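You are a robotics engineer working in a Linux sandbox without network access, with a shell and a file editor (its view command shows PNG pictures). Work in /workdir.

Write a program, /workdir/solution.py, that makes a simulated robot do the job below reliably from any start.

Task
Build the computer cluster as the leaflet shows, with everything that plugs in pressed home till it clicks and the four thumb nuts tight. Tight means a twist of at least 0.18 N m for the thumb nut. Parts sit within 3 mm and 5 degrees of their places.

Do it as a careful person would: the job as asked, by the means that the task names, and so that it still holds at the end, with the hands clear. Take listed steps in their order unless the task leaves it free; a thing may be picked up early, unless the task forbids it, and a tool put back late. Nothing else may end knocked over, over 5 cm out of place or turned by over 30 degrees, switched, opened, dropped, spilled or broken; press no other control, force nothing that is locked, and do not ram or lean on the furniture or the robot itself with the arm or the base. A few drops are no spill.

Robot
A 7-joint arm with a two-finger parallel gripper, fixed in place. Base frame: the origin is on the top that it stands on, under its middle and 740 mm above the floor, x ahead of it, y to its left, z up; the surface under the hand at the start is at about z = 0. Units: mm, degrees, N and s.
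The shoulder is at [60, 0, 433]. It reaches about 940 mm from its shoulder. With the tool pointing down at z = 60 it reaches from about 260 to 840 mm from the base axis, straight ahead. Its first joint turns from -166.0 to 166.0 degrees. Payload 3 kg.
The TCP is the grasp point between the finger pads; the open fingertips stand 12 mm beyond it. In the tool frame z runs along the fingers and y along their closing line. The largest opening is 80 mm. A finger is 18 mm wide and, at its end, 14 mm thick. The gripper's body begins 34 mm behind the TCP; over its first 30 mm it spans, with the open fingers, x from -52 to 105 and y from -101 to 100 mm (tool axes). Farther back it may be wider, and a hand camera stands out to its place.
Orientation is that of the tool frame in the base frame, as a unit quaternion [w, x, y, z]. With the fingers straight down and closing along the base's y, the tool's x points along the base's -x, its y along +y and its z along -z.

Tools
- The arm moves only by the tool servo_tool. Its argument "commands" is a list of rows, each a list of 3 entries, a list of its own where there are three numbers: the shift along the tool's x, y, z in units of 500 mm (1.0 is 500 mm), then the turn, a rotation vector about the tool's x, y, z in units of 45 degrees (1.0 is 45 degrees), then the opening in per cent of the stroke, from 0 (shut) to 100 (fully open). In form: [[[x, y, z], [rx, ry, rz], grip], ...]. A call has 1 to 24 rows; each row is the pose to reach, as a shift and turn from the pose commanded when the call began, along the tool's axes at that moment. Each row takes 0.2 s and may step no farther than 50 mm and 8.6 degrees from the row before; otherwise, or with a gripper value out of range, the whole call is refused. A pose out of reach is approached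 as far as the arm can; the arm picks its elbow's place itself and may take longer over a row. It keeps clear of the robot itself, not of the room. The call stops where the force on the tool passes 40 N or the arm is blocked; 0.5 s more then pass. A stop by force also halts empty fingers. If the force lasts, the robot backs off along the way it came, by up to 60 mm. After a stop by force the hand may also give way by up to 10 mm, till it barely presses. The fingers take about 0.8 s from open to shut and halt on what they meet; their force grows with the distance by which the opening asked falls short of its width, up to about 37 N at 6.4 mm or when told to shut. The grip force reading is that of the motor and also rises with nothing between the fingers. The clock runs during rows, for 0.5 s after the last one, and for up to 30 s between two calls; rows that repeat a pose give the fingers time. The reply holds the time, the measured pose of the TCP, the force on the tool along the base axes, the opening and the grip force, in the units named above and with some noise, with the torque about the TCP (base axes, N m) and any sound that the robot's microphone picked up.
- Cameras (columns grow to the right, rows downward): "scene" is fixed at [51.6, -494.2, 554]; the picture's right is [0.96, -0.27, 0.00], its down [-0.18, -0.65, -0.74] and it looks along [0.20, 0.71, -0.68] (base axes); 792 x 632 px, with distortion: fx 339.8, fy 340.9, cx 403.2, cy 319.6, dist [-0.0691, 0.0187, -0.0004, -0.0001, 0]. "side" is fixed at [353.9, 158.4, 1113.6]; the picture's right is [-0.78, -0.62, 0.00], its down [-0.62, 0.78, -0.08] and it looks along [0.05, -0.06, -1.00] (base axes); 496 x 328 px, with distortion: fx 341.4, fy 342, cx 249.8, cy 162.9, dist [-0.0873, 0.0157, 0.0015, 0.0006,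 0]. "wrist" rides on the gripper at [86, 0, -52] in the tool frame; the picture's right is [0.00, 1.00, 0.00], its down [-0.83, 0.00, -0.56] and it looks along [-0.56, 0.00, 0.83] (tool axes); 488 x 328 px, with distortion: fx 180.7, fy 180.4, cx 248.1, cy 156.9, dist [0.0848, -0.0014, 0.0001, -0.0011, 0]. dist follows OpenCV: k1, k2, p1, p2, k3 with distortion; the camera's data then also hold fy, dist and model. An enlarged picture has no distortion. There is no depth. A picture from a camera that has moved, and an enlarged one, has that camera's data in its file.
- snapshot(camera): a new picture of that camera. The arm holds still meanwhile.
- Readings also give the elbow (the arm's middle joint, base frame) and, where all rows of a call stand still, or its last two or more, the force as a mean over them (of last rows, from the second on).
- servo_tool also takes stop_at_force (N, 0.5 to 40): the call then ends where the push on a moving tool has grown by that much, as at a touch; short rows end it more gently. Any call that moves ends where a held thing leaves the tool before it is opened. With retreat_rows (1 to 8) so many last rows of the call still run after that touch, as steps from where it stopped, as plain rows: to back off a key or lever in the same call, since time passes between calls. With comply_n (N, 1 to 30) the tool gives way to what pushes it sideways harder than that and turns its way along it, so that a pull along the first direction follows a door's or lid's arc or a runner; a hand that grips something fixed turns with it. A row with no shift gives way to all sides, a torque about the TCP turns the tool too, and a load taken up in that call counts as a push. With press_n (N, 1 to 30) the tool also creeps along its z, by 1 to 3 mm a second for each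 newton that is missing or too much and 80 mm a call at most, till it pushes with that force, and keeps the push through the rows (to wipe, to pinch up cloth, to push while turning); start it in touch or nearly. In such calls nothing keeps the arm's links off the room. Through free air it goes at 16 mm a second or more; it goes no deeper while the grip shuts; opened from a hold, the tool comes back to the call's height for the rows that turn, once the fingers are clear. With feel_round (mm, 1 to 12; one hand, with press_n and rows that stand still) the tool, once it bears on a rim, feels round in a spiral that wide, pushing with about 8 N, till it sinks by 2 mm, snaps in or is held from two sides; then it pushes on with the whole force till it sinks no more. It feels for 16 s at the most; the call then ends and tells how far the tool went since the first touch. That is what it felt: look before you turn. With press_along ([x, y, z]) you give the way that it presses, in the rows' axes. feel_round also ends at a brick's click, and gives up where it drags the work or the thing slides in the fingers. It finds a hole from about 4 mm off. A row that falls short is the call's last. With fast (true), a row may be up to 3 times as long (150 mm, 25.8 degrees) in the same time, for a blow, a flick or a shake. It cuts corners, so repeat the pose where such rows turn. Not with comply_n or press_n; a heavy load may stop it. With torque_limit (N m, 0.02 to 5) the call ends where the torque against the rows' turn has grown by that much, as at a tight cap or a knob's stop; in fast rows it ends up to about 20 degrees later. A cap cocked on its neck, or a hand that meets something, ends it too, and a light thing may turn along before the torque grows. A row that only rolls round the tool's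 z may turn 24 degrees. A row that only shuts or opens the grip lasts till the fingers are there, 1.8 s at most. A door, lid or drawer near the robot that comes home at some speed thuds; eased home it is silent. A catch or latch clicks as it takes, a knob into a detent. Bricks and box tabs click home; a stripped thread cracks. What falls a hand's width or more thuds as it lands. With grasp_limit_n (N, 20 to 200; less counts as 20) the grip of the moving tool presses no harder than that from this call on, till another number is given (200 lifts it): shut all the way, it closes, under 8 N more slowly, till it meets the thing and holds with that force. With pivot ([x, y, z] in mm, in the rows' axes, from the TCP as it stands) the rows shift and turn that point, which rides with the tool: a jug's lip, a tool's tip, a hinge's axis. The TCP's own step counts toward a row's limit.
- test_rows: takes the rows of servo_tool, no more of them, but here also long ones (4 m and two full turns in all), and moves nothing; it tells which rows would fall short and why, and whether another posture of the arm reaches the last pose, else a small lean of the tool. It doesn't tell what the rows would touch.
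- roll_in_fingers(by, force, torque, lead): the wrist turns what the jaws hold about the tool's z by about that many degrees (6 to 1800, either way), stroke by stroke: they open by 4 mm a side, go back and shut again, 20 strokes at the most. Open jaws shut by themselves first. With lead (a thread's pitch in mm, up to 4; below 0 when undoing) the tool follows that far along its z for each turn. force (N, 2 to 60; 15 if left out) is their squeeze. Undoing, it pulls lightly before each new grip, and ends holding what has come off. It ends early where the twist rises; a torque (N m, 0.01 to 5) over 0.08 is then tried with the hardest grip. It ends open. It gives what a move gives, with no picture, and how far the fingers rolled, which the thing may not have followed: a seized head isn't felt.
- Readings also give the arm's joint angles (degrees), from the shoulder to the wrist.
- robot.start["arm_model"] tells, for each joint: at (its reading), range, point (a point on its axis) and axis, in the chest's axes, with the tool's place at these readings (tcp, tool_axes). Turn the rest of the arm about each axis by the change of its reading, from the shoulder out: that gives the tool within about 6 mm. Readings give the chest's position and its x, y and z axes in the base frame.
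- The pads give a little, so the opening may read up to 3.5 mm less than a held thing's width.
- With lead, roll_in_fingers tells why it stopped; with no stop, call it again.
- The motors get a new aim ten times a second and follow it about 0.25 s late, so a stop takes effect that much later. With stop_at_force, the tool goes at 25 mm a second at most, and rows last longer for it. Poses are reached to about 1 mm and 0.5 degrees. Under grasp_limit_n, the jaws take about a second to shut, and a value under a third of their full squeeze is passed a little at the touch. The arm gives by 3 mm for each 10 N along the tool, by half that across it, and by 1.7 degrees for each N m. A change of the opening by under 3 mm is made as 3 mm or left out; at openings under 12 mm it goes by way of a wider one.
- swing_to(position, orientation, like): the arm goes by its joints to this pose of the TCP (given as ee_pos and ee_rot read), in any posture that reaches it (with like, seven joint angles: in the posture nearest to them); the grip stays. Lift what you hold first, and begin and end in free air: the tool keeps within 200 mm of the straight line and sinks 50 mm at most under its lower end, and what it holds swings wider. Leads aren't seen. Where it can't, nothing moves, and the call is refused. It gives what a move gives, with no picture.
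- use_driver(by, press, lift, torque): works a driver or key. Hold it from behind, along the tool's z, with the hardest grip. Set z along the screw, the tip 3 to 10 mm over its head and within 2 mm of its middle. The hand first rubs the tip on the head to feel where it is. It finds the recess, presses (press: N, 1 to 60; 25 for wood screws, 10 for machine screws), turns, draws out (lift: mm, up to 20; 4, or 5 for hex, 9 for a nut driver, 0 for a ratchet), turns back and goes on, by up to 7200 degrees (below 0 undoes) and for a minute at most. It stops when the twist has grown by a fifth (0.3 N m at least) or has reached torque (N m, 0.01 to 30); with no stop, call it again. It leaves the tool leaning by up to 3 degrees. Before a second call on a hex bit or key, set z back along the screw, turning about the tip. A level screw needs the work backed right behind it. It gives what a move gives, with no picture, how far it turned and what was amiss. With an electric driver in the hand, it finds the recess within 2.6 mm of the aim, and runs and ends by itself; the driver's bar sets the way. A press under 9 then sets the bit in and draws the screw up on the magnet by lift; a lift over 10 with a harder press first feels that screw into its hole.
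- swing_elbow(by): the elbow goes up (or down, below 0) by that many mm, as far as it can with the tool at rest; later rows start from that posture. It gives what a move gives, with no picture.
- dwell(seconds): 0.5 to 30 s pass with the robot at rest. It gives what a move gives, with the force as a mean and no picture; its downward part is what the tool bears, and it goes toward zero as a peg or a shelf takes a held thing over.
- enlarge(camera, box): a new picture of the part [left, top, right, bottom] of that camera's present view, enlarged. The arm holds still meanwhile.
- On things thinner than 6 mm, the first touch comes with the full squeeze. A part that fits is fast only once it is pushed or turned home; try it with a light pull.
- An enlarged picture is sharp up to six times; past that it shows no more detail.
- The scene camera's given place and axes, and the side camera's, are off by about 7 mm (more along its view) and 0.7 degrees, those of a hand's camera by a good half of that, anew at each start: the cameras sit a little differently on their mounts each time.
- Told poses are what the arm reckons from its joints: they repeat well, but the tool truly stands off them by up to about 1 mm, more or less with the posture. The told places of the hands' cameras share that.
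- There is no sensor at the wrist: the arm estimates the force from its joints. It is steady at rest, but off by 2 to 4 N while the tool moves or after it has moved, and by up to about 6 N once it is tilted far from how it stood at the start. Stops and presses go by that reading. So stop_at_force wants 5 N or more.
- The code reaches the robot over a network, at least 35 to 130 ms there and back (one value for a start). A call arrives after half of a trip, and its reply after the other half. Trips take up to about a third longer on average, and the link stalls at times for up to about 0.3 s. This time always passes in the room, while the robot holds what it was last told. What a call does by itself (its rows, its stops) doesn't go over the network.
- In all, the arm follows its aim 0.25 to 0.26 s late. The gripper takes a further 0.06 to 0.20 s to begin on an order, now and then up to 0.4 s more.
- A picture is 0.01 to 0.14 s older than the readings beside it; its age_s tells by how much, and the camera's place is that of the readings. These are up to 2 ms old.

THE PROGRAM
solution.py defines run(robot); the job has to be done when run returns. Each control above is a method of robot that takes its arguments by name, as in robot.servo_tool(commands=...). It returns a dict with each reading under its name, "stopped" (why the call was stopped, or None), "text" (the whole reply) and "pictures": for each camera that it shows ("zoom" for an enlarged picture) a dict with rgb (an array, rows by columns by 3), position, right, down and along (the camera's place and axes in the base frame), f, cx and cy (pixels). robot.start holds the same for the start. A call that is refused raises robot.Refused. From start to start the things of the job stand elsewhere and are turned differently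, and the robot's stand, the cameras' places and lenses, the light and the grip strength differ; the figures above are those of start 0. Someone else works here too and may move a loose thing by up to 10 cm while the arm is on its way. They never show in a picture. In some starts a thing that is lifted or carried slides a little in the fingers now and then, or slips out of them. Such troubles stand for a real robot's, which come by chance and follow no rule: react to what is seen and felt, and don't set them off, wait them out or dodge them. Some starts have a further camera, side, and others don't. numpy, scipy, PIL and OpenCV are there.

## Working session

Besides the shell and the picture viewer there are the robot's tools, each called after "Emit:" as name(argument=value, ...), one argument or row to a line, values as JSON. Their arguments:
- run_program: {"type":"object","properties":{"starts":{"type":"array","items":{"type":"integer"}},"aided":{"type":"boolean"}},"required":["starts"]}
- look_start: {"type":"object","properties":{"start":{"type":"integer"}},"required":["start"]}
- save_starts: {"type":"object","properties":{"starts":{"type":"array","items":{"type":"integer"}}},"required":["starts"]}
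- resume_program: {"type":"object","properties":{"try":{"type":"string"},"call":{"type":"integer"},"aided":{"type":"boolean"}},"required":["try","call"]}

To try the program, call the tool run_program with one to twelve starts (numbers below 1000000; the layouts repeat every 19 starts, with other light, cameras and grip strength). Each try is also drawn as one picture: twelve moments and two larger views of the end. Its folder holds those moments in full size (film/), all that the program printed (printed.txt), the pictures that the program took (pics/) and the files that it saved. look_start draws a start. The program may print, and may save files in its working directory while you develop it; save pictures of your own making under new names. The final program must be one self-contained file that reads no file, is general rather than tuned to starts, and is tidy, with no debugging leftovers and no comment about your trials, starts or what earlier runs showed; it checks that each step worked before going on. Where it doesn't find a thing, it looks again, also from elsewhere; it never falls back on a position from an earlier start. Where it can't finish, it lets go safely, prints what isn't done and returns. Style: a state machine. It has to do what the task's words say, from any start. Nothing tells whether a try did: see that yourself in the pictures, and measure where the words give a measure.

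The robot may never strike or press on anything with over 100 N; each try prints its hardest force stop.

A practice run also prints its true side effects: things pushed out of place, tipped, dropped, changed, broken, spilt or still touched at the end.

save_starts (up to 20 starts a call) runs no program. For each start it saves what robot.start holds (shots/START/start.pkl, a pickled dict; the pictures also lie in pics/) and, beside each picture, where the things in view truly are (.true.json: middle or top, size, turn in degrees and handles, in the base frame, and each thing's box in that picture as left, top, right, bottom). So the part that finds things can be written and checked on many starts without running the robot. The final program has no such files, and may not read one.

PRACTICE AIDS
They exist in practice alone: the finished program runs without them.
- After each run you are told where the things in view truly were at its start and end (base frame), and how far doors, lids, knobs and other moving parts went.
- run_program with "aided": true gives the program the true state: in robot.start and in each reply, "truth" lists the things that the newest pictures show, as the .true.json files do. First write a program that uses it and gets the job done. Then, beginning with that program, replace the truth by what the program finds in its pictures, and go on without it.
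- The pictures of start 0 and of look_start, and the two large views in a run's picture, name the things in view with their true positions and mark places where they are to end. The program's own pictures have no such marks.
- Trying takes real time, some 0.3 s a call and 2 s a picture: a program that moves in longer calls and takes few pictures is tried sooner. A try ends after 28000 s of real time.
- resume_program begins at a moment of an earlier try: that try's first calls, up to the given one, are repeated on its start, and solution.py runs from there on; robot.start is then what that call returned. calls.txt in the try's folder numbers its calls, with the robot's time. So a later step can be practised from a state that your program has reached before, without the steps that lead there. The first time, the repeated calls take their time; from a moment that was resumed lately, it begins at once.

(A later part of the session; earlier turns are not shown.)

```bash
cd /workdir/dev; cat p6_plan.py
```

```text
# ----------------------------------------------------------------------------- grips and moves

HALF_TURNS = [UPRIGHT, turn(EZ, 180)]
SPINS = [turn(EZ, yaw) for yaw in range(0, 360, 30)]
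ALIKE = {"fuse": HALF_TURNS, "deck": HALF_TURNS, "nut": SPINS, "spacer": SPINS}

# the blocks by which things can be held, each with the axis along which the jaws close
HOLDS = {
    "card": [(MODELS["red"].solids[0], 1), (MODELS["red"].solids[0], 2), (MODELS["red"].solids[1], 1),
             (Solid((-3.7, 12.2), (-18, 18), (4, 35.8)), 0)],
    **{kind: [(body, 0), (body, 1), (Solid((tab.lo[0], tab.hi[0]), (-8, 8), (tab.lo[2], body.hi[2])), 2)]
       for kind in ("drive", "power", "fuse") for body, tab in [MODELS[kind].solids[:2]]},
    "spacer": [(Solid((-3, 3), (-7.5, 7.5), (0, 60)), 1)], "nut": [(Solid((-3, 3), (-12.7, 12.7), (5, 16)), 1)],
    "board": [(solid, 0) for solid in MODELS["board"].solids if solid.colour in ("blue", "yellow")],
    "deck": [(MODELS["deck"].solids[0], axis) for axis in (0, 1)],
}
HOLDERS = {**{colour: {"card tray": CARD_HOLDERS} for colour in CARD_COLOURS},
           "drive": {"card tray": DRIVE_HOLDERS, "power tray": [POWER_HOLDER]}, "power": {"power tray": [POWER_HOLDER]},
           "fuse": {"card tray": CARD_HOLDERS, "power tray": [FUSE_HOLDER]}}
PLAY, CLOSEST, HOVER, DROP = 3.5, 1.0, 50.0, 2.5
IN_THE_WAY = 5.0
CAMERA = np.array([86.0, 0.0, -52.0])


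def alike(kind):
    return np.array(ALIKE.get(kind, [UPRIGHT]))


def guises(thing):
    """The poses that a thing may as well be said to have. Round things get a level y axis."""
    at = thing.at
    if thing.kind in ("spacer", "nut"):
        at = at @ turn(EZ, heading(at[2, :2]))
    ends = [at, at @ shift(z=60) @ turn(EX, 180)] if thing.kind == "spacer" else [at]
    return np.vstack([end @ alike(thing.kind) for end in ends if end[2, 2] > -0.5 or len(ends) == 1])


class Grips:
    """Ways to hold a thing: the tool's poses in its frame, the widths held, costs, and a number for each direction."""

    def __init__(self, tools, widths, costs, families):
        self.tools, self.widths, self.costs, self.families = (np.array(v) for v in (tools, widths, costs, families))

    def only(self, rows):
        return Grips(self.tools[rows], self.widths[rows], self.costs[rows], self.families[rows])


def grips_of(kind, ends):
    """The grips on a kind of thing that come from above at each end of a move.

    Good ones cover much of a block's face and lie near the thing's middle.
    """
    pad, found = lattice(spread(-9, 9, 2.5), [0], spread(-5.5, FINGERTIP, 2.5)), []
    ups = [np.vstack([site.poses[:, 2, :3] for site in sites]) for sites in ends]
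    for (block, axis), tilt in itertools.product(HOLDS["card" if kind in CARD_COLOURS else kind], range(0, 360, 5)):
        frame, half = pose(block.middle, np.roll(AXES, axis - 1, 0)), np.roll(block.half, 1 - axis)
        hand = frame @ turn(EY, tilt)
        if any((up @ hand[:3, 2]).min() > -np.cos(np.radians(sites[0].steepest)) for up, sites in zip(ups, ends)):
            continue
        tip, ticks = carry(turn(EY, tilt), [(-9, 0, FINGERTIP), (9, 0, FINGERTIP)]), []
        for k in (0, 2):  # from where the fingertips nearly reach the block's far side
            way, step = np.sign(tip[:, k].sum()), np.clip(half[k] / 4, 1.2, 3.5)
            deepest = half[k] - 1.6 - (way * tip[:, k]).max() if abs(tip[:, k].mean()) > 5 and half[k] > 3 else 0
            ticks.append((way or 1) * deepest + step * np.arange(-24, 25))
        places = lattice(ticks[0], [0], ticks[1])
        places = places[(np.abs(places) < half + 12).all(1)]
        points = places[:, None] + carry(turn(EY, tilt), pad)
        touch = (0.5 + (half - np.abs(points))[..., ::2] / 2.4).clip(0, 1).prod(-1)
        area = touch.mean(1) * 18 * 17.5
        centres = np.einsum("np,npa->na", touch, points) / (touch.sum(1, keepdims=True) + 1e-6)
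        lever = np.linalg.norm(carry(frame, centres) - MODELS[kind].middle, axis=1)
        astray = np.linalg.norm(centres - points.mean(1), axis=1)
        cost, good = 60 / (area + 1) + (lever / 30) ** 2 + (astray / 14) ** 2, area > 14
        for side in HALF_TURNS[:1 if kind in ALIKE else 2]:
            tools = np.tile(np.float32(hand @ side), (good.sum(), 1, 1))
            tools[:, :3, 3] = carry(frame, places[good])
            found.append((tools, np.full(len(tools), 2 * half[1]), cost[good], np.full(len(tools), len(found))))
    return Grips(*map(np.concatenate, zip(*found))) if found else None


def way_up(tools):
    """The direction in which the fingers leave a thing: as nearly upward as runs along their pads."""
    return unit(EZ - tools[..., :3, 1] * tools[..., 2, 1:2])


def tightness(gap, blocked=np.inf):
    return np.where(gap < CLOSEST, blocked, np.exp(-np.maximum(gap - CLOSEST, 0) / 2.5))


class Site:
    """Somewhere for a thing to be: poses in a host's frame or on the table.

    depth tells how deep it goes in there, and roll how far the hand has to turn it either way.
    """

    def __init__(self, use, host, poses, depth=0.0, cost=0.0, roll=0.0):
        self.use, self.host, self.local, self.depth, self.cost, self.roll = use, host, np.array(poses), depth, cost, roll
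        self.steepest, self.easy_tilt = (32, 17) if use == "goal" else (68, 65)

    @property
    def poses(self):
        return self.host.at @ self.local if self.host else self.local


class End:
    """One end of a move: what each grip costs in each pose of the thing there, as far as that has been checked."""

    def __init__(self, room, thing, sites, grips, near, fixed):
        self.room, self.thing, self.grips, self.near, self.fixed = room, thing, grips, near, fixed
        self.sites = [site for site in sites for _ in site.local]
        self.poses = np.vstack([site.poses for site in sites])
        self.plain = np.array([self.plain_cost(site, at) for site, at in zip(self.sites, self.poses)], np.float32)
        self.tight, self.effort = np.full_like(self.plain, -1), np.full_like(self.plain, 0.45)
        self.cost = self.plain
        self.blockers, self.postures = {}, {}
        self.others = [other for other in room.but(thing) if other.distance(self.poses[:, :3, 3]).min() < 200]

    def plain_cost(self, site, at):
        """What the hand's tilt and its nearness to the table cost."""
        rows = np.float32(at[2]) @ self.grips.tools
        tilt, cost = np.degrees(np.arccos(np.clip(-rows[:, 2], -1, 1))), np.full(len(rows), np.inf)
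        for width in np.unique(self.grips.widths):
            fit = (tilt < site.steepest) & (self.grips.widths == width)
            floor = (rows[fit, :3] @ hand_at(round(width + 2 * PLAY, 1)).corners.T).min(1, initial=1e3) + rows[fit, 3]
            cost[fit] = site.cost + tightness(floor) + (tilt[fit] / site.easy_tilt) ** 2
        return cost

    def least_costs(self, guess):
        """Each grip's cost in its best pose; guess stands for the clearance of directions that weren't looked at."""
        self.cost = self.plain + np.where(self.tight < 0, np.float32(guess), self.tight) + self.effort
        return self.cost.min(0)

    def paths(self, places, rows):
        """The tool's poses from above down to the grip, and through its rolls there."""
        tools = self.poses[places] @ self.grips.tools[rows]
        rise = np.array([self.sites[k].depth for k in places])[:, None] + HOVER
        paths = np.repeat(tools[:, None], 5, 1)
        paths[..., :3, 3] += (rise * [1, 0.55, 0.28, 0.1, 0])[..., None] * way_up(tools)[:, None]
        roll = self.sites[0].roll
        rolls = [tools[:, None] @ turn(EZ, roll * part) for part in (0.5, 1, 0.5, 0, -0.5, -1, -0.5, 0) if roll]
        return np.hstack([paths, *rolls])

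    def gaps(self, place, row):
        """How near the hand and the thing come to each other thing on the way."""
        path, site, model = self.paths([place], [row])[0], self.sites[place], self.thing.model
        opening, others = round(self.grips.widths[row] + 2 * PLAY, 1), self.others
        gaps = {other: gap.min() for other, gap in self.room.hand_gaps(path, opening, others, 12).items()}
        if site.use != "here":
            others = [other for other in others if other.loose or site.use == "table"]
            for other, gap in self.room.load_gaps(model, path @ inverse(self.grips.tools[row]), others, 12).items():
                gaps[other] = min(gaps.get(other, FAR), gap.min())
        gaps = {other: gap - (other.doubt if other else 0) for other, gap in gaps.items()}
        own = hand_at(opening).distance(carry(inverse(path[2:5]) @ self.poses[place], model.shell)).min()
        return {**gaps, self.thing: own if own < PLAY - 0.5 else FAR}

    def check_clearance(self, rows):
        """Checks some grips; the others of their direction can have at most as much more room as they lie apart."""
        new = [key for key in zip(self.cost[:, rows].argmin(0), rows) if key not in self.blockers]
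        for place, row in new:
            kin = np.flatnonzero(self.grips.families == self.grips.families[row])
            off = np.linalg.norm(self.grips.tools[kin, :3, 3] - self.grips.tools[row, :3, 3], axis=1)
            gaps = self.gaps(place, row)
            movable = [other for other in gaps if other not in (None, self.thing, *self.fixed) and other.loose]
            least = sum(tightness(gap + off, IN_THE_WAY if other in movable else np.inf) for other, gap in gaps.items())
            self.tight[place, kin] = np.maximum(self.tight[place, kin], least + 0.25)
            self.tight[place, row] = least[kin == row][0]
            self.blockers[place, row] = [other for other in movable if gaps[other] < CLOSEST]
        return len(new)

    def check_reach(self, rows):
        keys = zip(self.cost[:, rows].argmin(0), self.grips.families[rows])
        new = {key: row for key, row in zip(keys, rows) if key not in self.postures}
        if new:
            paths = self.paths([place for place, _ in new], list(new.values()))
            for (place, family), path, q, cost in zip(new, paths, *self.room.follow(paths[:, ::2], self.near)):
                mouth = carry(self.poses[place], (self.sites[place].depth - 6) * EZ + lattice([-4, 4], [-8, 8], [8]))
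                screens = [other for other in self.others if other.kind not in FURNITURE]
                eye = carry(path[2], CAMERA)
                blind = self.room.hidden(mouth, eye, screens).mean() + max(0, 1 - 2 * unit(eye - mouth.mean(0))[2])
                self.postures[place, family] = q
                self.effort[place, self.grips.families == family] = 0.4 * cost + 1.5 * blind * bool(self.sites[place].host)
        return len(new)

    def stop(self, row):
        """The best way to use this grip, or None if that has yet to be checked."""
        place = self.cost[:, row].argmin()
        q, blockers = self.postures.get((place, self.grips.families[row])), self.blockers.get((place, row))
        return None if q is None or blockers is None else Stop(self.sites[place], self.poses[place], q, blockers)


Stop = namedtuple("Stop", "site at q blockers")
Move = namedtuple("Move", "cost grip width stops")


def plan(room, thing, ends, near, limit, fixed, grips=None):
    """The cheapest grip that works at each end of a move; an end is a list of sites. None if none costs under limit.

    Loose things may be in its way, but not the fixed ones. Grips like those that have failed cost more.
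    """
    grips = all(ends) and (grips or grips_of(thing.kind, ends))
    if not grips:
        return None
    for sites in ends:
        grips = grips.only(np.isfinite(End(room, thing, sites, grips, near, fixed).plain.min(0)))
    for failed in thing.failed:
        grips.costs += 0.7 * np.exp(-np.linalg.norm((grips.tools - failed)[:, :3] * [3, 3, 3, 0.1], axis=(1, 2)))
    ends = [End(room, thing, sites, grips, near, fixed) for sites in ends]
    for tries in range(400):
        hopeful = grips.costs + sum(end.least_costs(0.3) for end in ends)
        total = grips.costs + sum(end.least_costs(0.3 + tries / 60) for end in ends)
        rows = np.flatnonzero(hopeful < limit)
        rows = rows[np.argsort(total[rows])]
        if not len(rows):
            break
        best, stops = rows[0], [end.stop(rows[0]) for end in ends]
        if all(stops):
            return Move(total[best], np.float64(grips.tools[best]), grips.widths[best], stops)
        leaders = rows[np.sort(np.unique(grips.families[rows], return_index=True)[1])]
        if not any(end.check_clearance(leaders[:1]) for end in ends):
            any(end.check_reach(leaders[:12]) for end in ends)
    return None


def holders(room, thing):
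    """The holders that a plug-in part can stand in. It is let go a little above their rims."""
    return [Site("holder", tray, [shift(*place, HOLDER_TOP + DROP) @ side for side in HALF_TURNS], -thing.model.lo[2] - DROP, 2.5)
            for kind, places in HOLDERS.get(thing.kind, {}).items() for tray in room.of(kind) for place in places]


def free_spots(room, thing, cost, grips):
    """Sites on the bare table where a thing is easy to take again: its top towards the robot, if it lies.

    A thing that is in the hand may also be set down just as it hangs there.
    """
    places = room.places(25, 40 + thing.model.radius)
    out = (places - room.chain.shoulder) * [1, 1, 0]
    marks = places + 10 * EZ - np.multiply.outer([0, 70], unit(out))
    space = np.min([other.distance(marks + height * EZ).min(0) for other in room.but(thing) for height in (0, 70)], axis=0)
    space = np.minimum(space, room.wall_gap(places) - 100) - thing.model.radius
    worth = 10 + np.minimum(space, 90) / 20 - np.abs(np.linalg.norm(out, axis=1) - 480) / 120
    worth -= np.linalg.norm(places - thing.middle, axis=1) / 500
    rests = [(rest, 2.5 * (k > 0)) for k, rest in enumerate(rests_of(thing.kind)) if k == 0 or abs(rest[2, 2]) < 0.5]
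    rests += [(DOWN @ pose(axes=grips.tools[0, :3, :3].T), 12)] if grips else []
    yaws = (-50, 0, 50) if thing.kind not in FURNITURE else (0, 90, 180, 270)
    return [Site("table", None, [resting(thing.model, turn(EZ, heading(-out[k]) - heading(rest[:, 2]) + yaw) @ rest, places[[k]])[0]
                                 for yaw in yaws], cost=cost + extra)
            for k in peaks(places[:, None], worth * (space > 10), 150, 2) for rest, extra in rests]


def next_move(room, thing, goals, near, fixed=(), grips=None):
    """The move that gets a thing on its way to one of the goals: there, into a holder or to a better spot.

    Without goals it only gets out of the way. With grips it is in the hand already.
    """
    start = [] if grips else [[Site("here", None, guises(thing))]]
    detour = {"fuse": 9, "drive": 7}.get(thing.kind, 6 if thing.kind in PLUGS else 3.5) + 3 * thing.moves
    best = None
    for sites in (goals, holders(room, thing) if (goals or grips) and not thing.site else []):
        best = plan(room, thing, start + [sites], near, best.cost if best else 24, fixed, grips) or best
    if (not best or best.cost > detour + 1) and (thing.moves < 3 or grips or not goals):
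        spots = free_spots(room, thing, detour if goals else 0, grips)
        best = plan(room, thing, start + [spots], near, best.cost if best else 34, fixed, grips) or best
    return best
```

```bash
cd /workdir/dev; cat p9_job.py
```

```text
# ----------------------------------------------------------------------------- the job

STOCK = [{"deck": 1}, {"base": 1}, {"card tray": 1}, {"power tray": 1}, *({colour: 1} for colour in CARD_COLOURS),
         {"nut": 4}, {"fuse": 1}, {"drive": 4, "power": 1}, {"spacer": 4}]
SPACER_FOOT = BOARD_SEAT + BOARD_TOP
DECK_FOOT = SPACER_FOOT + 60
NUT_FOOT = DECK_FOOT + DECK_TOP
STATIONS = [[(x, -170) for x in (300, 0, -300)], [(x, -330) for x in (-450, -150, 150, 450)], [(x, 0) for x in (480, 280, -280, -480)]]
LOOKOUTS = [(400, 100, 0), (350, -250, 0), (250, 400, 0)]
PITCH, THREAD_START, RUN_DOWN, TIGHT = 1.0, 7.0, 1500, 0.22
ROLL_READING = "joints allow a turn about the tool's z of"
PATIENCE = 60


def leaflet_steps(room):
    """The steps in their order, each a list of a kind of part and its site."""
    def socket(kind, place):
        return kind, Site("goal", board, shift(*place, SOCKET_TOP) @ alike(kind), -MODELS[kind].lo[2])

    def on_studs(kind, at):
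        return kind, Site("goal", base, at @ alike(kind), STUD_TOP - at[2, 3], roll=30 * (kind == "nut"))

    (base,), (board,) = room.of("base"), room.of("board")
    side = max(HALF_TURNS, key=lambda side: (base.at @ side)[:, 1] @ room.table[:, 1])
    return [[on_studs("board", side @ shift(z=BOARD_SEAT))],
            [socket(colour, place) for colour, place in CARD_SOCKETS.items()],
            [socket("drive", place) for place in DRIVE_SOCKETS],
            [socket("fuse", FUSE_SOCKET)], [socket("power", POWER_SOCKET)],
            [on_studs("spacer", shift(*stud, SPACER_FOOT)) for stud in STUDS],
            [on_studs("deck", shift(z=DECK_FOOT))],
            [on_studs("nut", shift(*stud, NUT_FOOT)) for stud in STUDS]]


class Builder(Worker):
    """The state machine. Each state is a method that gives the next one."""

    def __init__(self, robot):
        super().__init__(robot)
        self.steps, self.thing, self.goals, self.move, self.stop = [], None, [], None, None
        self.calibrated, self.lost, self.flaws = False, [], []
        self.surveys, self.searches, self.attempts, self.troubles = 0, 0, 0, 0

    def run(self, state):
        while state:
            mark(self, state)
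            try:
                state = state()
            except (Fault, self.robot.Refused) as fault:
                log('FAULT', fault)
                self.troubles += 1
                state = self.recover if self.troubles < PATIENCE + 20 else None
        self.report()

    # --- learning where things are

    def rise(self):
        self.glide(moved(self.tool, 100 * EZ))
        return self.choose

    def balance(self, views):
        self.white = table_colour(views)
        for view in views:
            view.prepare(self.white, self.room.hidden)
        return views

    def find_leaflet(self):
        """The leaflet shows where the table is."""
        views = self.survey(np.array(LOOKOUTS[self.troubles % len(LOOKOUTS)]), 2, self.room.places(25), 2000)
        if not views or not self.find({"leaflet": 1}, self.balance(views)):
            raise Fault("the leaflet was not seen")
        return self.choose

    def survey_table(self):
        """Pictures of the whole table, from other stations each time."""
        stations = STATIONS[self.surveys % len(STATIONS)]
        self.surveys += 1
        return [view for station in stations for view in self.survey(carry(self.room.table, [*station, 0]), 5, self.room.places(25))]

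    def take_stock(self):
        """Finds the board, calibrates the camera on it, and then finds all the rest."""
        self.room.things = self.room.of("stand", "leaflet")
        views = self.balance(self.survey_table())
        if not self.find({"board": 1}, views) or not self.calibrate(*self.room.of("board")):
            raise Fault("the board was not seen well")
        self.calibrated = True
        for view in views:
            view.aim(self.mount)
        for wanted in STOCK:
            self.find(wanted, views, 2 if "spacer" in wanted else 1)
        return self.choose

    def missing(self):
        """How many things of each kind aren't known."""
        return sum(map(Counter, STOCK), Counter(board=1)) - Counter(thing.kind for thing in self.room.things)

    def search_table(self):
        self.searches += 1
        views = self.survey_table()
        for kind, count in self.missing().items():
            self.find({kind: count}, views, len(rests_of(kind)))
        return self.choose

    def search_near(self):
        """Looks for a thing round where it was last. One that is fixed and doesn't show elsewhere is still there."""
        def places(step):
            found = self.room.places(step)
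            return found[np.linalg.norm((found - middle)[:, :2], axis=1) < 190]

        thing = self.lost[-1]
        middle, aside = thing.middle, 90 * unit(np.cross(EZ, thing.middle - self.chain.shoulder))
        views = [view for station in (middle - aside, middle + aside) for view in self.survey(station, 5, places(25))]
        self.lost.pop()
        if not self.find({thing.kind: 1}, views, len(rests_of(thing.kind)), places) and not thing.loose:
            self.absent.remove(thing)
            self.room.things.append(thing)
            thing.doubt = 0.0
        return self.choose

    def lose(self, thing):
        """Takes a thing out of the room. If it was really seen there, it will be looked for near by."""
        self.room.things.remove(thing)
        self.absent.append(thing)
        self.lost += [thing] * int(thing.score > FAIR or not thing.loose)
        self.troubles += 1

    def inspect(self):
        if not self.look_closely(self.thing):
            self.lose(self.thing)
        return self.choose

    # --- deciding

    def open_sites(self):
        """For each step that is not done, what is left of it."""
        filled = [thing.site for thing in self.room.things + self.absent]
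        return [left for step in self.steps for left in [[(kind, site) for kind, site in step if site not in filled]] if left]

    def choose(self):
        """Finds what to do next: to look for something, or to move a part of the present step or what is in its way."""
        room = self.room
        if self.steps and not self.open_sites() or self.troubles > PATIENCE:
            return None
        if not self.calibrated:
            return self.take_stock if room.of("leaflet") else self.find_leaflet
        if self.lost:
            return self.search_near
        self.thing = next((thing for thing in room.things if thing.loose and thing.score < 0.55), None)
        if self.thing:
            return self.inspect
        if self.missing() and self.surveys < 2:
            return self.search_table
        if room.of("base") and room.of("board"):
            self.steps = self.steps or leaflet_steps(room)
            parts = [thing for thing in room.of(*dict(self.open_sites()[0])) if thing.loose]
            parts.sort(key=lambda part: (len(part.failed) // 2, not part.site, len(room.over(part)), -part.moves, part.doubt, -part.score))
            state = next(filter(None, map(self.prepare, parts)), None)
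            if state:
                return state
        if self.missing() and self.searches < len(STATIONS):
            return self.search_table
        self.thing = next((thing for thing in room.things if thing.doubt and thing.kind not in ("stand", "leaflet")), None)
        return self.inspect if self.thing else self.uncover

    def uncover(self):
        """While something is missing, moves the things that lie highest, as it may be under them."""
        covers = [thing for thing in self.room.things if thing.loose and not thing.moves and not thing.site and self.missing()]
        covers.sort(key=lambda thing: -max(thing.corners[:, 2].reshape(-1)[np.argsort(thing.corners[:, 2])[:4]]))
        state = next(filter(None, (self.prepare(thing, aside=True) for thing in covers[:4])), None)
        self.searches = len(STATIONS) - 1
        return state

    def prepare(self, thing, waiting=(), aside=False):
        """The state that gets a thing on its way, or first deals with what hinders that. None if there is none."""
        room, waiting = self.room, (*waiting, thing)
        if thing.doubt:
            self.thing = thing
            return self.inspect
        for other in room.over(thing):
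            state = other not in waiting and self.prepare(other, waiting)
            if state:
                return state
        goals = [] if aside else [site for kind, site in self.open_sites()[0] if kind == thing.kind][:1]
        while len(waiting) < 7:
            move = next_move(room, thing, goals, self.q, waiting)
            if not move:
                break
            host = move.stops[1].site.host
            if host and room.uppermost(host).doubt:
                return self.prepare(room.uppermost(host))
            blockers = [other for stop in move.stops for other in stop.blockers]
            if not blockers:
                self.thing, self.goals, self.move = thing, goals, move
                return self.pick
            state = self.prepare(blockers[0], waiting)
            if state:
                return state
            waiting += (blockers[0],)
        return None

    # --- moving a thing

    def hover(self, at, grip, height):
        tool = at @ grip
        return moved(tool, way_up(tool) * height)

    def pick(self):
        thing, (_, grip, self.width, (start, self.stop)) = self.thing, self.move
        log('PICK', thing.kind, describe(self.move))
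        thing.at, self.attempts = start.at, 0
        thing.failed.append(grip)
        self.set_jaws(self.width + 2 * PLAY)
        self.travel(self.hover(thing.at, grip, HOVER), start.q)
        at, support = self.glance(thing, (2, 2, 0.3, 0.3, 0.3, 2))
        if support < 0.33 or np.linalg.norm(carry(at, thing.model.middle) - thing.middle) > 3.5:
            raise Fault(f"the {thing.kind} is not where it was")
        self.settle(self.hover(at, grip, 22), stop_at_force=10)
        if self.glide(at @ grip, rest=1, stop_at_force=10)["stopped"] and apart(self.tool, at @ grip)[0] > 1.5:
            raise Fault("the fingers met something")
        off = twist(inverse(at @ grip) @ self.tool)
        log('at grip', off)
        self.set_jaws(0)
        self.distrust(self.room.near(thing, 4))
        thing.at, thing.site, self.taken = at, None, grip @ untwist(off * [1, 0, 1, 0, 1, 0])
        self.load = thing, self.taken
        if abs(self.opening - self.width + 1) > 3:
            raise Fault(f"the fingers did not close on the {thing.kind}")
        self.glide(moved(self.tool, way_up(self.tool) * HOVER), 10)
        return self.replan if self.feel_load() else self.bring

    def distrust(self, things):
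        for thing in things:
            thing.doubt = DOUBT if thing.loose else thing.doubt

    def replan(self):
        """Finds where the thing in the hand can go as it is held now; after some attempts it is only put down."""
        thing, grip = self.load
        self.attempts += 1
        goals = self.goals if self.attempts < 4 and self.troubles <= PATIENCE else []
        move = next_move(self.room, thing, goals, self.q, self.room.things, Grips([grip], [self.width], [0.0], [0]))
        if not move or self.attempts > 7:
            self.stop = Stop(Site("table", None, []), moved(thing.at, -thing.corners[:, 2].min() * EZ), self.q, [])
            return self.put_down
        self.stop, = move.stops
        log('REPLAN', thing.kind, describe(move))
        return self.bring

    def bring(self):
        self.travel(self.hover(self.stop.at, self.load[1], self.stop.site.depth + HOVER), self.stop.q)
        if self.stop.site.host:
            return self.align
        return self.replan if self.feel_load() and self.attempts < 7 else self.put_down

    def put_down(self):
        thing, grip = self.load
        if not self.glide(self.hover(self.stop.at, grip, 8), 20, stop_at_force=10)["stopped"]:
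            self.glide(self.hover(self.stop.at, grip, -0.5), 2, stop_at_force=6)
        thing.moves += 1
        return self.release

    def align(self):
        """Closes in on the site, with the load and the host in the same camera's view."""
        room, thing, site = self.room, self.load[0], self.stop.site
        plate, doubt = room.uppermost(site.host), (1.5, 1.5, 0.4, 0.1, 0.1, 0.5)
        local = min(site.local, key=lambda local: np.abs(site.host.at @ local - self.stop.at).sum())
        span = np.maximum(thing.model.hi - thing.model.middle, 30) + 10
        for height in (25, 4):
            self.settle(site.host.at @ local @ shift(z=site.depth + height) @ self.load[1], stop_at_force=10)
            if self.feel_load():
                return self.replan
            around = carry(site.host.at @ local, lattice([-span[0], span[0]], [-span[1], span[1]], [0, site.depth]))
            view, spot = self.picture_of(around), around.mean(0)
            if height > 20:
                at, support = self.match(plate, view, spot, doubt, aside=4)
                if support < 0.25 and self.attempts < 4 and len(thing.failed) < 3:
                    plate.doubt, self.attempts = DOUBT, 4
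                    raise Fault(f"the {plate.kind} is not where it was")
                room.shift(plate, at if support > 0.25 else plate.at)
            if height < 20 or plate is not site.host:
                at, support = self.match(site.host, view, spot, doubt, 1.5)
                room.shift(site.host, at if support > 0.25 else site.host.at)
        self.stop = self.stop._replace(at=site.host.at @ local)
        return self.insert

    def standoff(self):
        """How high the load is above its site."""
        log('   standoff', twist(inverse(self.stop.at) @ self.tool @ inverse(self.load[1])), self.reply['force'])
        return (inverse(self.stop.at) @ self.tool @ inverse(self.load[1]))[2, 3]

    def insert(self):
        """Lowers the load into its site, feels for the opening if it meets the rim, and presses a plug home."""
        (thing, grip), site = self.load, self.stop.site
        plug, down = site.use == "goal" and thing.kind in PLUGS, (-self.stop.at[:3, 2] @ self.tool[:3, :3]).tolist()
        rim = site.depth - 1.2 if plug else THREAD_START if thing.kind == "nut" else 1.5
        self.settle(self.stop.at @ shift(z=site.depth + 2) @ grip, stop_at_force=10)
        self.glide(self.stop.at @ grip, 2, stop_at_force=6)
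        if self.standoff() > rim:
            self.wait(4, press_n=28 if plug else 10, feel_round=3, press_along=down)
            log('felt', self.reply['text'][self.reply['text'].find('chest axes') + 60:][:300].replace('\n', ' | '))
        for force in (26, 30) * plug:
            if not self.reply.get("heard") and self.standoff() > 0:
                self.wait(12, press_n=force, press_along=down)
        self.check_load()
        clicked = plug and self.reply.get("heard")
        if not clicked and site.use == "holder":
            self.feel_load([site.host])
        if self.standoff() > (3 if clicked else 1.2 if plug else rim + 0.5):
            self.glide(self.hover(self.stop.at, grip, site.depth + 30), 5)
            raise Fault(f"the {thing.kind} did not go in")
        thing.site = site
        return self.tighten if thing.kind == "nut" else self.release

    def roll_room(self, way):
        """How far the hand can roll, one way or the other."""
        limit, q, roll = np.max(way * np.array(self.reply.get(ROLL_READING, (90, -90)))), self.q[None], 0
        things = [thing for thing in self.room.things if thing.root is not self.load[0].root]
        while roll + 15 <= min(limit, 265):
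            tool = (self.tool @ turn(EZ, way * (roll + 10)))[None]
            q = self.chain.solve(tool, q, 3)[0]
            gaps = self.room.hand_gaps(tool, self.width + 2 * PLAY, things, 12)
            if min(self.room.arm_gap(q)[0] - 3, gaps.pop(None)[0] + 12, *(gap[0] - 3 for gap in gaps.values())) < 0:
                break
            roll += 10
        return way * roll

    def tighten(self):
        """Screws the nut down, stroke by stroke, till three in a row meet the twist at once."""
        turned, stalls = 0.0, 0
        for _ in range(90):
            stroke = self.roll_room(1)
            gained = self.roll(stroke, np.clip(self.standoff(), 0, stroke / 360 * PITCH), torque_limit=TIGHT)
            turned, stalls = turned + gained, stalls + 1 if self.reply["stopped"] and gained < 25 else 0
            log('stroke', stroke, round(gained), round(turned), stalls, self.reply['torque'][2])
            if stalls > 2 and turned > RUN_DOWN or turned > 3 * RUN_DOWN:
                break
            if stalls > 2:
                self.set_jaws(self.width + 2 * PLAY)
                self.roll(self.roll_room(1))
                self.set_jaws(0)
                turned += self.roll(self.roll_room(-1))
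                continue
            self.set_jaws(self.width + 2 * PLAY)
            self.roll(self.roll_room(-1))
            self.set_jaws(0)
            self.check_load()
        self.flaws += ["a thumb nut did not come tight"] * (stalls < 3)
        return self.release

    def release(self):
        (thing, grip), site = self.load, self.stop.site
        thing.at, self.load = self.stop.at if thing.site else self.tool @ inverse(grip), None
        self.set_jaws(self.width + 2 * PLAY)
        log('opened', twist(inverse(self.stop.at @ grip) @ self.tool)[:3], self.reply['force'])
        self.glide(moved(self.tool, way_up(self.tool) * (site.depth + HOVER)), 15)
        thing.doubt = DOUBT if thing.loose or thing.kind in FURNITURE else 0.0
        if site.use == "holder":
            thing.at = thing.at @ shift(z=-DROP)
            at, support = self.glance(thing, (1.5, 1.5, 0.5, 1, 1, 2))
            thing.at, thing.doubt = (at, 0.0) if support > 0.5 else (thing.at, DOUBT)
        if site.host and self.attempts < 4:
            thing.failed, self.searches = thing.failed[:-1], 0
        return self.choose

    def recover(self):
        """Backs away, and distrusts what was known of the thing in work."""
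        if self.load and abs(self.opening - self.width + 1) > 3:
            thing, grip = self.load
            thing.at, thing.site, self.load = self.tool @ inverse(grip), None, None
            self.lose(thing)
            self.distrust(other for other in self.room.things if other.distance(thing.middle * [1, 1, 0]) < 60)
            self.set_jaws(max(self.opening, self.width) + 2 * PLAY)
        if self.room.air(self.tool[None], self.opening, self.load)[0] < 15:
            self.glide(moved(self.tool, way_up(self.tool) * HOVER), 10, stop_at_force=15)
        if self.load:
            self.feel_load()
            return self.replan
        self.distrust([self.thing] if self.thing else [])
        return self.choose

    def report(self):
        left = Counter(kind for step in self.open_sites() for kind, _ in step)
        flaws = self.flaws + [f"{count} x {kind} not built in" for kind, count in left.items()]
        flaws += ["the board or the base was not found"] * (not self.steps)
        print("Not done: " + "; ".join(flaws) if flaws else "The cluster is built.")


def run(robot):
    builder = Builder(robot)
    builder.run(builder.rise)
```

```bash
cd /workdir/dev; cat p0_base.py p7_arm.py p8_eyes.py; cat x_log.py
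```

```text
"""Builds the computer cluster of the leaflet with one arm and its wrist camera.

Every thing on the table has a model made of boxes and cylinders. The models are fitted to the
wrist camera's pictures, and grips and paths are planned among them. Plug-in parts that lie flat
are first stood up in their tray's holder and then taken again from above.
Units are mm, degrees and N; a pose is a 4 x 4 matrix.
"""
import itertools
from collections import Counter, namedtuple
from functools import cached_property, lru_cache

import cv2
import numpy as np
from scipy.optimize import least_squares
from scipy.sparse.csgraph import dijkstra
from scipy.spatial import ConvexHull
from scipy.spatial.transform import Rotation

cv2.setNumThreads(1)
EX, EY, EZ = AXES = np.eye(3)


# ----------------------------------------------------------------------------- poses

def unit(v):
    v = np.asarray(v, float)
    return v / np.maximum(np.linalg.norm(v, axis=-1, keepdims=True), 1e-9)


def pose(place=(0, 0, 0), axes=AXES):
    out = np.eye(4)
    out[:3, :3], out[:3, 3] = axes, place
    return out


def shift(x=0.0, y=0.0, z=0.0):
    return pose((x, y, z))


def turn(axis, degrees):
    return pose(axes=Rotation.from_rotvec(unit(axis) * np.radians(degrees)).as_matrix())


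def flat(x, y, z, yaw):
    return shift(x, y, z) @ turn(EZ, yaw)


def inverse(t):
    return np.linalg.inv(t)


def carry(t, points):
    """Points as a pose carries them; with several poses, one set of points for each."""
    return np.asarray(points) @ np.swapaxes(t[..., :3, :3], -1, -2) + (t[:3, 3] if t.ndim == 2 else t[:, None, :3, 3])


def lowest(t, points):
    """The height of the lowest of the carried points."""
    return (t[..., 2, :3] @ np.transpose(points)).min(-1) + t[..., 2, 3]


def moved(t, by):
    """The pose t, shifted along the base's axes."""
    return pose(t[:3, 3] + by, t[:3, :3])


def twist(t):
    """Shift and rotation vector of a pose."""
    return np.r_[t[:3, 3], Rotation.from_matrix(t[:3, :3]).as_rotvec(degrees=True)]


def untwist(v):
    return pose(v[:3], Rotation.from_rotvec(v[3:], degrees=True).as_matrix())


def apart(a, b):
    """Distance and angle between two poses."""
    v = twist(inverse(a) @ b)
    return np.linalg.norm(v[:3]), np.linalg.norm(v[3:])


def heading(v):
    return np.degrees(np.arctan2(v[1], v[0]))


def angle(a, b):
    return np.degrees(np.arccos(np.clip(np.dot(unit(a), unit(b)), -1, 1)))


def spread(lo, hi, step):
    """The middles of equal cells, no longer than step, from lo to hi."""
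    n = max(1, int(np.ceil((hi - lo) / step)))
    return lo + (np.arange(n) + 0.5) * (hi - lo) / n


def lattice(*ranges):
    return np.stack(np.meshgrid(*ranges, indexing="ij"), -1).reshape(-1, len(ranges))


# ----------------------------------------------------------------------------- the robot's controls

class Fault(Exception):
    """A step did not work."""


class Arm:
    """Sends the robot its orders and keeps its last readings."""

    def __init__(self, robot):
        self.robot, self.chain, self.grip = robot, Chain(robot.start), 100.0
        self.read(robot.start)
        self.lens = robot.start["pictures"]["wrist"]
        self.mount = np.eye(4)
        self.seat = inverse(self.tool) @ View(self.lens, self.mount, self.tool, self.opening).told
        self.still = True

    def read(self, reply):
        w, x, y, z = reply["ee_rot"]
        self.tool = pose(reply["ee_pos"], Rotation.from_quat([x, y, z, w]).as_matrix())
        self.q, self.opening = np.array(reply["joint angles"]), reply["grip_width"]
        self.reply, self.still = reply, False
        return reply

    def rows(self, twists, **how):
        commands = [[(v[:3] / 500).tolist(), (v[3:] / 45).tolist(), self.grip] for v in np.array(twists, float)]
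        return self.read(self.robot.servo_tool(commands=commands, **how))

    def step(self, way, pace=40.0, rest=0, **how):
        """Moves straight by a twist in the tool's frame, pace mm to a row, and rests for some rows."""
        count = np.ceil(max(np.linalg.norm(way[:3]) / pace, np.linalg.norm(way[3:]) / min(8, pace / 2), 1))
        count = int(min(count, 24 - rest))
        return self.rows([way * min(k / count, 1) for k in range(1, count + rest + 1)], **how)

    def glide(self, goal, pace=40.0, rest=0, **how):
        return self.step(twist(inverse(self.tool) @ goal), pace, rest, **how)

    def settle(self, goal, **how):
        """Moves to a pose, and corrects what the servo leaves of the way."""
        for _ in range(3):
            if np.all(np.array(apart(self.tool, goal)) < (0.15, 0.12)) or self.glide(goal, 20, 1, **how)["stopped"]:
                break

    def roll(self, degrees, advance=0.0, **how):
        """Turns the hand about its own axis while it advances along it. Gives how far it turned."""
        before, count = self.tool, int(np.ceil(abs(degrees) / 23)) or 1
        self.rows([np.array([0, 0, advance, 0, 0, degrees]) * k / count for k in range(1, count + 1)], **how)
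        return (heading((inverse(before) @ self.tool)[:, 0]) - degrees / 2 + 180) % 360 - 180 + degrees / 2

    def wait(self, rows=1, **how):
        return self.rows(np.zeros((rows, 6)), **how)

    def set_jaws(self, opening, **how):
        self.grip = float(np.clip(100 * opening / STROKE, 0, 100))
        self.wait(2, **how)

    def swing(self, goal, q, splits=3):
        """Goes by the joints to a pose in a posture; a swing that is refused is tried in halves. Gives whether it went."""
        x, y, z, w = Rotation.from_matrix(goal[:3, :3]).as_quat()
        try:
            self.read(self.robot.swing_to(position=goal[:3, 3].tolist(), orientation=[w, x, y, z], like=q.tolist()))
        except self.robot.Refused:
            middle = (self.q + q) / 2
            return splits > 0 and self.swing(self.chain.tool(middle), middle, splits - 1) and self.swing(goal, q, splits - 1)
        return not self.reply["stopped"] and apart(self.tool, goal)[0] < 10

    def pixel(self, points, tool):
        """Where points show in the camera's plain picture."""
        c = carry(inverse(tool @ self.seat @ self.mount), points)
        ray = c[..., :2] / np.maximum(c[..., 2:], 1)
        bulge = 1 + self.lens["dist"][0] * (ray * ray).sum(-1, keepdims=True)
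        return ray * bulge * self.lens["f"] + [self.lens["cx"], self.lens["cy"]]

    def picture(self, pixel, zoom):
        """An enlarged picture round a pixel of the plain one."""
        if not self.still:
            self.wait()
        size = np.array(self.lens["rgb"].shape[1::-1])
        half = size / np.clip(zoom, 1.05, 6) / 2
        middle = np.clip(pixel, half, size - half)
        box = np.r_[middle - half, middle + half].round().astype(int).tolist()
        reply = self.robot.enlarge(camera="wrist", box=box)
        self.still = True
        return View(reply["pictures"]["zoom"], self.mount, self.tool, self.opening)

    def picture_of(self, points):
        """The closest picture that holds all these points."""
        pixels, size = self.pixel(points, self.tool), self.lens["rgb"].shape[1::-1]
        lo, hi = np.clip(pixels.min(0), 0, size), np.clip(pixels.max(0), 0, size)
        return self.picture((lo + hi) / 2, (size / (hi - lo + 6)).min())


# ----------------------------------------------------------------------------- going and looking

LEANS = [np.eye(4)] + [turn(carry(turn(EZ, azimuth), EX), lean) for lean in (20, 40) for azimuth in range(0, 360, 60)]


class Worker(Arm):
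    """The arm in its room: it gets about and looks at things."""

    def __init__(self, robot):
        super().__init__(robot)
        self.room, self.white, self.absent = Room(self.chain), None, []
        self.load, self.taken, self.width = None, None, 0.0

    def travel(self, goal, q):
        stops = self.room.route(self.q, q, self.opening, self.load)
        for stop, tool in [(stop, self.chain.tool(stop)) for stop in (stops or [])[:-1]] + [(q, goal)]:
            there = stops is not None and self.swing(tool, stop)
            self.check_load()
            if not there:
                self.room.refused = np.vstack([self.room.refused, stop])
                raise Fault("the arm did not get through")

    def check_load(self):
        if self.load and self.opening < self.width - 4:
            raise Fault(f"the {self.load[0].kind} is not in the fingers")

    def picture(self, pixel, zoom):
        view = super().picture(pixel, zoom)
        view.prepare(self.white, self.room.hidden)
        return view

    def survey(self, station, tiles, places, reach=640):
        """Pictures of some places from high above a station, out to some reach; tiles of them fill the camera's width."""
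        views, size = [], np.array(self.lens["rgb"].shape[1::-1])
        out = (station - self.chain.shoulder) * [1, 1, 0]
        eye = self.chain.shoulder * [1, 1, 0] + unit(out) * np.clip(np.linalg.norm(out), 330, 520) + 530 * EZ
        tools = [pointing(0 * EZ, heading(out) + roll) for roll in (-95, 0, 95)]
        tools = np.array([moved(tool, eye - (tool @ self.seat)[:3, 3]) for tool in tools])
        tools = tools[np.argsort(np.linalg.norm(tools[:, :3, 0] - self.tool[:3, 0], axis=1))]
        places = places[~self.room.hidden(places, eye) & (np.linalg.norm((places - eye)[:, :2], axis=1) < reach)]
        pixels = np.array([self.pixel(places, tool) for tool in tools])
        aside = np.abs(pixels / size - [0.5, 0.4]).max(-1)
        for tool, row in zip(tools, aside):
            row += hand_at(STROKE).hides(carry(inverse(tool), places), self.seat[:3, 3], 4)
        covered = aside.min(0) > 0.5
        for k, tool in enumerate(tools):
            (q,), (cost,) = self.room.follow([[tool]], self.q)
            if cost == np.inf or (~covered & (aside.argmin(0) == k)).sum() < 3:
                continue
            self.travel(tool, q)
            for tile in lattice(*(spread(0, end, end / tiles) for end in size)):
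                seen = (np.abs(pixels[k] - tile) <= size / tiles / 2).all(1) & (aside[k] < 1)
                if (seen & ~covered & (aside.argmin(0) == k)).sum() > 2:
                    views.append(self.picture(tile, 0.94 * tiles))
                    covered |= seen
        return views

    def look_round(self, points, height, count):
        """Pictures of some points from several sides, the TCP about height away from them."""
        middle, views = points.mean(0), []
        tools = np.array([moved(lean @ pointing(height * EZ, yaw), middle) for lean in LEANS for yaw in range(0, 360, 45)])
        tools = tools[self.room.air(tools, self.opening, self.load) > 15]
        eyes = (tools @ self.seat)[:, :3, 3]
        cost = np.array([6 * self.room.hidden(points, eye).mean() for eye in eyes]) + 3 * (1 + tools[:, 2, 2])
        for _ in range(count):
            q, effort = self.room.follow(tools[:, None], self.q)
            best = np.argmin(cost + effort)
            if cost[best] + effort[best] == np.inf:
                raise Fault("no place to look from")
            self.travel(tools[best], q[best])
            views.append(self.picture_of(points))
            cost += np.array([max(0, 36 - angle(eye - middle, eyes[best] - middle)) / 6 for eye in eyes])
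        return views

    def calibrate(self, board):
        """Finds how the camera sits on its mount, from pictures of the board."""
        model, views = board.model, self.look_round(board.corners, 250, 4) + self.look_round(board.corners, 150, 4)
        for reach in (10.0, 3.0, 1.5):
            marks, fits = model.corners * [0.6, 0.6, 1], []
            for view in views:
                at = polish(model, board.at, [view], (reach / 2,) * 3 + (0.01, 0.01, reach / 5), 0.4 * reach) if reach > 5 else board.at
                at, support = fit(model, at, [view], (30, 30, 30, 1, 1, 30), min(reach, 4))
                fits.append((view.project(carry(at, marks)), support / view.scale(board.middle)))

            def errors(x):
                at, rows = board.at @ untwist(x[6:]), []
                for view, (pixels, weight) in zip(views, fits):
                    view.aim(untwist(x[:6]))
                    rows += list(weight * (view.project(carry(at, marks)) - pixels).ravel())
                return np.r_[rows, x[:6] / [20, 20, 20, 2, 2, 2], 0.5 * carry(at, model.corners[::2])[:, 2]]

            x = least_squares(errors, np.r_[twist(self.mount), np.zeros(6)], loss="soft_l1", f_scale=0.2).x
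            miss = np.median(np.abs(errors(x)))
            self.mount, board.at = untwist(x[:6]), board.at @ untwist(x[6:])
        log('calib', x[:6], miss, np.array([w * v.scale(board.middle) for v, (_, w) in zip(views, fits)]))
        return miss < 0.4

    def find(self, wanted, views, rests=1, places=None):
        """Adds to the room the things of some kinds that these pictures show; one that was absent is the same again."""
        room, places = self.room, places or self.room.places
        for view in views:
            view.discount(room.things)
        plates = [] if set(wanted) & set(FURNITURE) else room.things
        found = hunt(wanted, rests, lambda step: grounded(places(step), plates), views, room.things)
        for new in found:
            thing = next((old for old in self.absent if old.kind == new.kind), new)
            self.absent = [old for old in self.absent if old is not thing]
            room.things.append(thing)
            sides = HALF_TURNS if thing.kind in ("base", "deck") else [UPRIGHT]
            room.shift(thing, min((new.at @ side for side in sides), key=lambda at: apart(at, thing.at)[1]))
            thing.score, thing.doubt = new.score, DOUBT
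        return found

    def look_closely(self, thing):
        """Measures a thing anew from near by. Gives whether it is still about where it was believed to be."""
        kind, model, others = thing.kind, thing.model, self.room.but(thing)
        if kind in FURNITURE:
            views = self.look_round(thing.corners, 200, 3)
            scatter = (3, 3, 2, 1.5, 1.5, 1.5) if thing.loose else (3, 3, 0.01, 0.01, 0.01, 1.5)
        else:
            views = self.look_round(thing.middle + lattice([-1, 1], [-1, 1], [0]) * (model.radius + 12), 125, 2)
            scatter = (3, 3, 3, 5, 5, 5)
        for view in views:
            view.discount(others)
        if thing.site:
            at, support = fit(model, thing.at, views, (3, 3, 1, 0.3, 0.3, 2), 3, self.room.near(thing, 20))
            keep(f'close {kind}', views, [Thing(kind, at)])
            log('close in site', kind, round(support, 2), twist(inverse(thing.at) @ at))
            if support > 0.45:
                self.room.shift(thing, at)
                thing.doubt = 0.0
                return True
            thing.site = None if thing.loose else thing.site
        found = judged(kind, polish(model, thing.at, views, scatter, 2, lambda poses: oddness(kind, poses)), views, others)
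        if found.score < SURE and thing.loose:
            found = best_of([found, recognise(kind, rests_of(kind), thing.middle, views, others)])
        keep(f'close {kind}', views, [found])
        log('close', kind, found.middle, round(found.score, 2), 'moved', np.array(apart(thing.at, found.at)), 'up', found.at[2])
        if found.score < (FAIR if thing.loose else 0.4):
            return False
        self.room.shift(thing, levelled(found))
        thing.doubt, thing.score = 0.0, max(found.score, SURE)
        return True

    def match(self, thing, view, spot, doubt, reach=2.5, aside=0.0):
        """The pose of a thing that best fits one picture round a spot, and how well; it may lie some mm aside."""
        if self.load:
            self.load[0].at = self.tool @ inverse(self.load[1])
        covers = [other for other in self.room.but(thing) if other.distance(np.linspace(view.eye, spot, 5)).min() < 80]
        frame = pose(spot, thing.at[:3, :3] if thing.kind in FURNITURE else AXES)
        at, support = fit(thing.model, thing.at, [view], doubt, reach, covers, frame)
        for offset in lattice([-aside, 0, aside], [-aside, 0, aside], [0]):
            if offset.any() and support < 0.55:
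                other, better = fit(thing.model, moved(thing.at, offset), [view], doubt, reach, covers, frame)
                at, support = (other, better) if better > support + 0.08 else (at, support)
        keep(f'glance {thing.kind}', [view], [Thing(thing.kind, at)] + ([self.load[0]] if self.load else []))
        log('glance', thing.kind, round(support, 2), carry(at @ inverse(thing.at), spot) - spot, twist(inverse(thing.at) @ at)[3:])
        return at, support

    def glance(self, thing, doubt):
        """The same, for a new picture of the whole thing from where the hand is."""
        return self.match(thing, self.picture_of(thing.corners), thing.middle, doubt)

    def feel_load(self, covers=()):
        """Measures how the thing lies between the fingers. Gives whether it has slid there."""
        self.check_load()
        thing, at = self.load[0], self.tool @ inverse(self.taken)
        view, doubt = self.picture_of(carry(at, thing.model.corners)), (1.2, 0.3, 1.2, 0.4, 2, 0.4)
        thing.at, support = fit(thing.model, at, [view], doubt, 1.5, covers, self.tool)
        up, across = way_up(self.tool), self.tool[:3, 1]
        other = polish(thing.model, moved(at, -2 * up), [view], (1.5, 0.1, 4, 0.1, 6, 0.1), 1.5,
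                       lambda poses: 0.004 * np.linalg.norm(carry(poses, [thing.model.middle])[:, 0] - thing.middle, axis=1),
                       np.array([np.cross(across, up), across, up]).T)
        other, better = fit(thing.model, other, [view], doubt, 2, covers, self.tool)
        way = np.linalg.norm(carry(other, thing.model.corners) - thing.corners, axis=1).max()
        slid = way > 1 and better > support + 0.04 + 0.005 * way
        if slid:
            thing.at, self.taken = other, inverse(other) @ self.tool
        self.load = thing, inverse(thing.at) @ self.tool
        keep(f'load {thing.kind}', [view], [thing])
        log('load', thing.kind, np.array([support, better, way]), twist(inverse(self.tool) @ thing.at @ inverse(at) @ self.tool), self.opening, 'SLID' * int(slid))
        return slid


import pickle, time, os, io, glob, resource
np.set_printoptions(precision=2, suppress=True, linewidth=200)
LOG = open('log.txt', 'w'); T0 = time.time(); NOW = {'calls': 0, 'pics': 0, 'time': 0}
os.makedirs('k', exist_ok=True)
def log(*a):
    print(*a, file=LOG, flush=True)
def describe(m):
    out = f'{m.cost:.1f} w{m.width:.0f} tcp{np.round(m.grip[:3,3]).astype(int)} -> {m.stops[-1].site.use}'
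    for st in m.stops:
        tool = st.at @ m.grip; out += f' {np.degrees(np.arccos(-tool[2,2].clip(-1,1)))*np.sign(tool[2,0]+1e-3):.0f}° {st.at[:3,3].round()}'
    return out
class Pk(pickle.Pickler):
    def persistent_id(self, o):
        if isinstance(o, Model): return ('model', next(k for k, m in MODELS.items() if m is o))
        if isinstance(o, type) and globals().get(o.__name__) is o and o.__module__ == Thing.__module__: return ('class', o.__name__)
        if isinstance(o, Timed): return ('robot', 0)
class Up(pickle.Unpickler):
    def persistent_load(self, p):
        return MODELS[p[1]] if p[0] == 'model' else globals()[p[1]] if p[0] == 'class' else NOW['robot']
def keep(name, views, things):
    keys = ('rgb','f','centre','size','told','tool','opening','camera','eye','axes','white'); NOW['pics'] += 1
    pickle.dump(([{k: x for k, x in v.__dict__.items() if k in keys} for v in views], [(t.kind, t.at) for t in things],
                 [(t.kind, t.at) for t in NOW['builder'].room.things]), open(f"k/{NOW['pics']:04d}_{name.replace(' ', '_')}.pkl", 'wb'))
    print(f"[{NOW['pics']}]", end=' ', file=LOG)
def mark(builder, state):
    NOW['builder'] = builder
    log(f"== {state.__name__} call {NOW['calls']} t {NOW['time']:.0f} wall {time.time()-T0:.0f} cpu {time.process_time():.0f} {resource.getrusage(0).ru_maxrss//1000}MB")
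    os.makedirs('ck', exist_ok=True)
    Pk(open(f"ck/{NOW['calls']}_{NOW['time']:.2f}_{NOW['pics']:04d}.pkl", 'wb')).dump((builder, state.__name__, NOW['calls'], builder.reply['ee_pos']))
class Timed:
    def __init__(self, robot):
        self.robot, self.start, self.Refused = robot, robot.start, robot.Refused
    def __getattr__(self, name):
        def call(**k):
            try: r = getattr(self.robot, name)(**k)
            except self.Refused as e:
                log('   REFUSED', NOW['calls'], name, {n: np.round(x, 3).tolist() for n, x in k.items() if n != 'commands' and not isinstance(x, str)}, 'from', NOW['builder'].q, e); raise
            NOW['calls'] += 1
            NOW['time'] = r.get('time', NOW['time'])
            odd = {n: x for n, x in r.items() if x and n not in ('time','ee_pos','ee_rot','force','torque','grip_width','gripper_force','joint angles','elbow','chest position','chest axes','text','pictures','mean force') and not n.startswith(('joints allow', 'stops so far', 'stopped in'))}
            if odd: log('   !', NOW['calls'], name, {n: x for n, x in k.items() if n not in ('commands', 'position', 'orientation', 'like')}, {n: x[:60] if isinstance(x, str) else x for n, x in odd.items()}, r.get('force'))
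            with open('replies.txt', 'a') as f: print(NOW['calls'], name, {n: x for n, x in k.items() if n != 'commands'}, np.array(k['commands'][-1][0]) * 500 if 'commands' in k else '', r['text'].replace('\n', ' | '), file=f)
            return r
        return call
plain_run = run
def run(robot):
    NOW['robot'] = Timed(robot); NOW['time'] = robot.start.get('time', 9)
    if NOW['time'] < 1: return plain_run(NOW['robot'])
    f = sorted(glob.glob('/workdir/runs/%s/ck/%s_*.pkl' % RESUME))[-1]
    builder, state, NOW['calls'], place = Up(open(f, 'rb')).load()
    log('resumed', f); NOW['builder'] = builder
    for k, x in Builder.__dict__.get('FRESH', {}).items(): builder.__dict__.setdefault(k, x)
    if 'experiment' in globals(): return experiment(builder)
    builder.run(getattr(builder, state))
```

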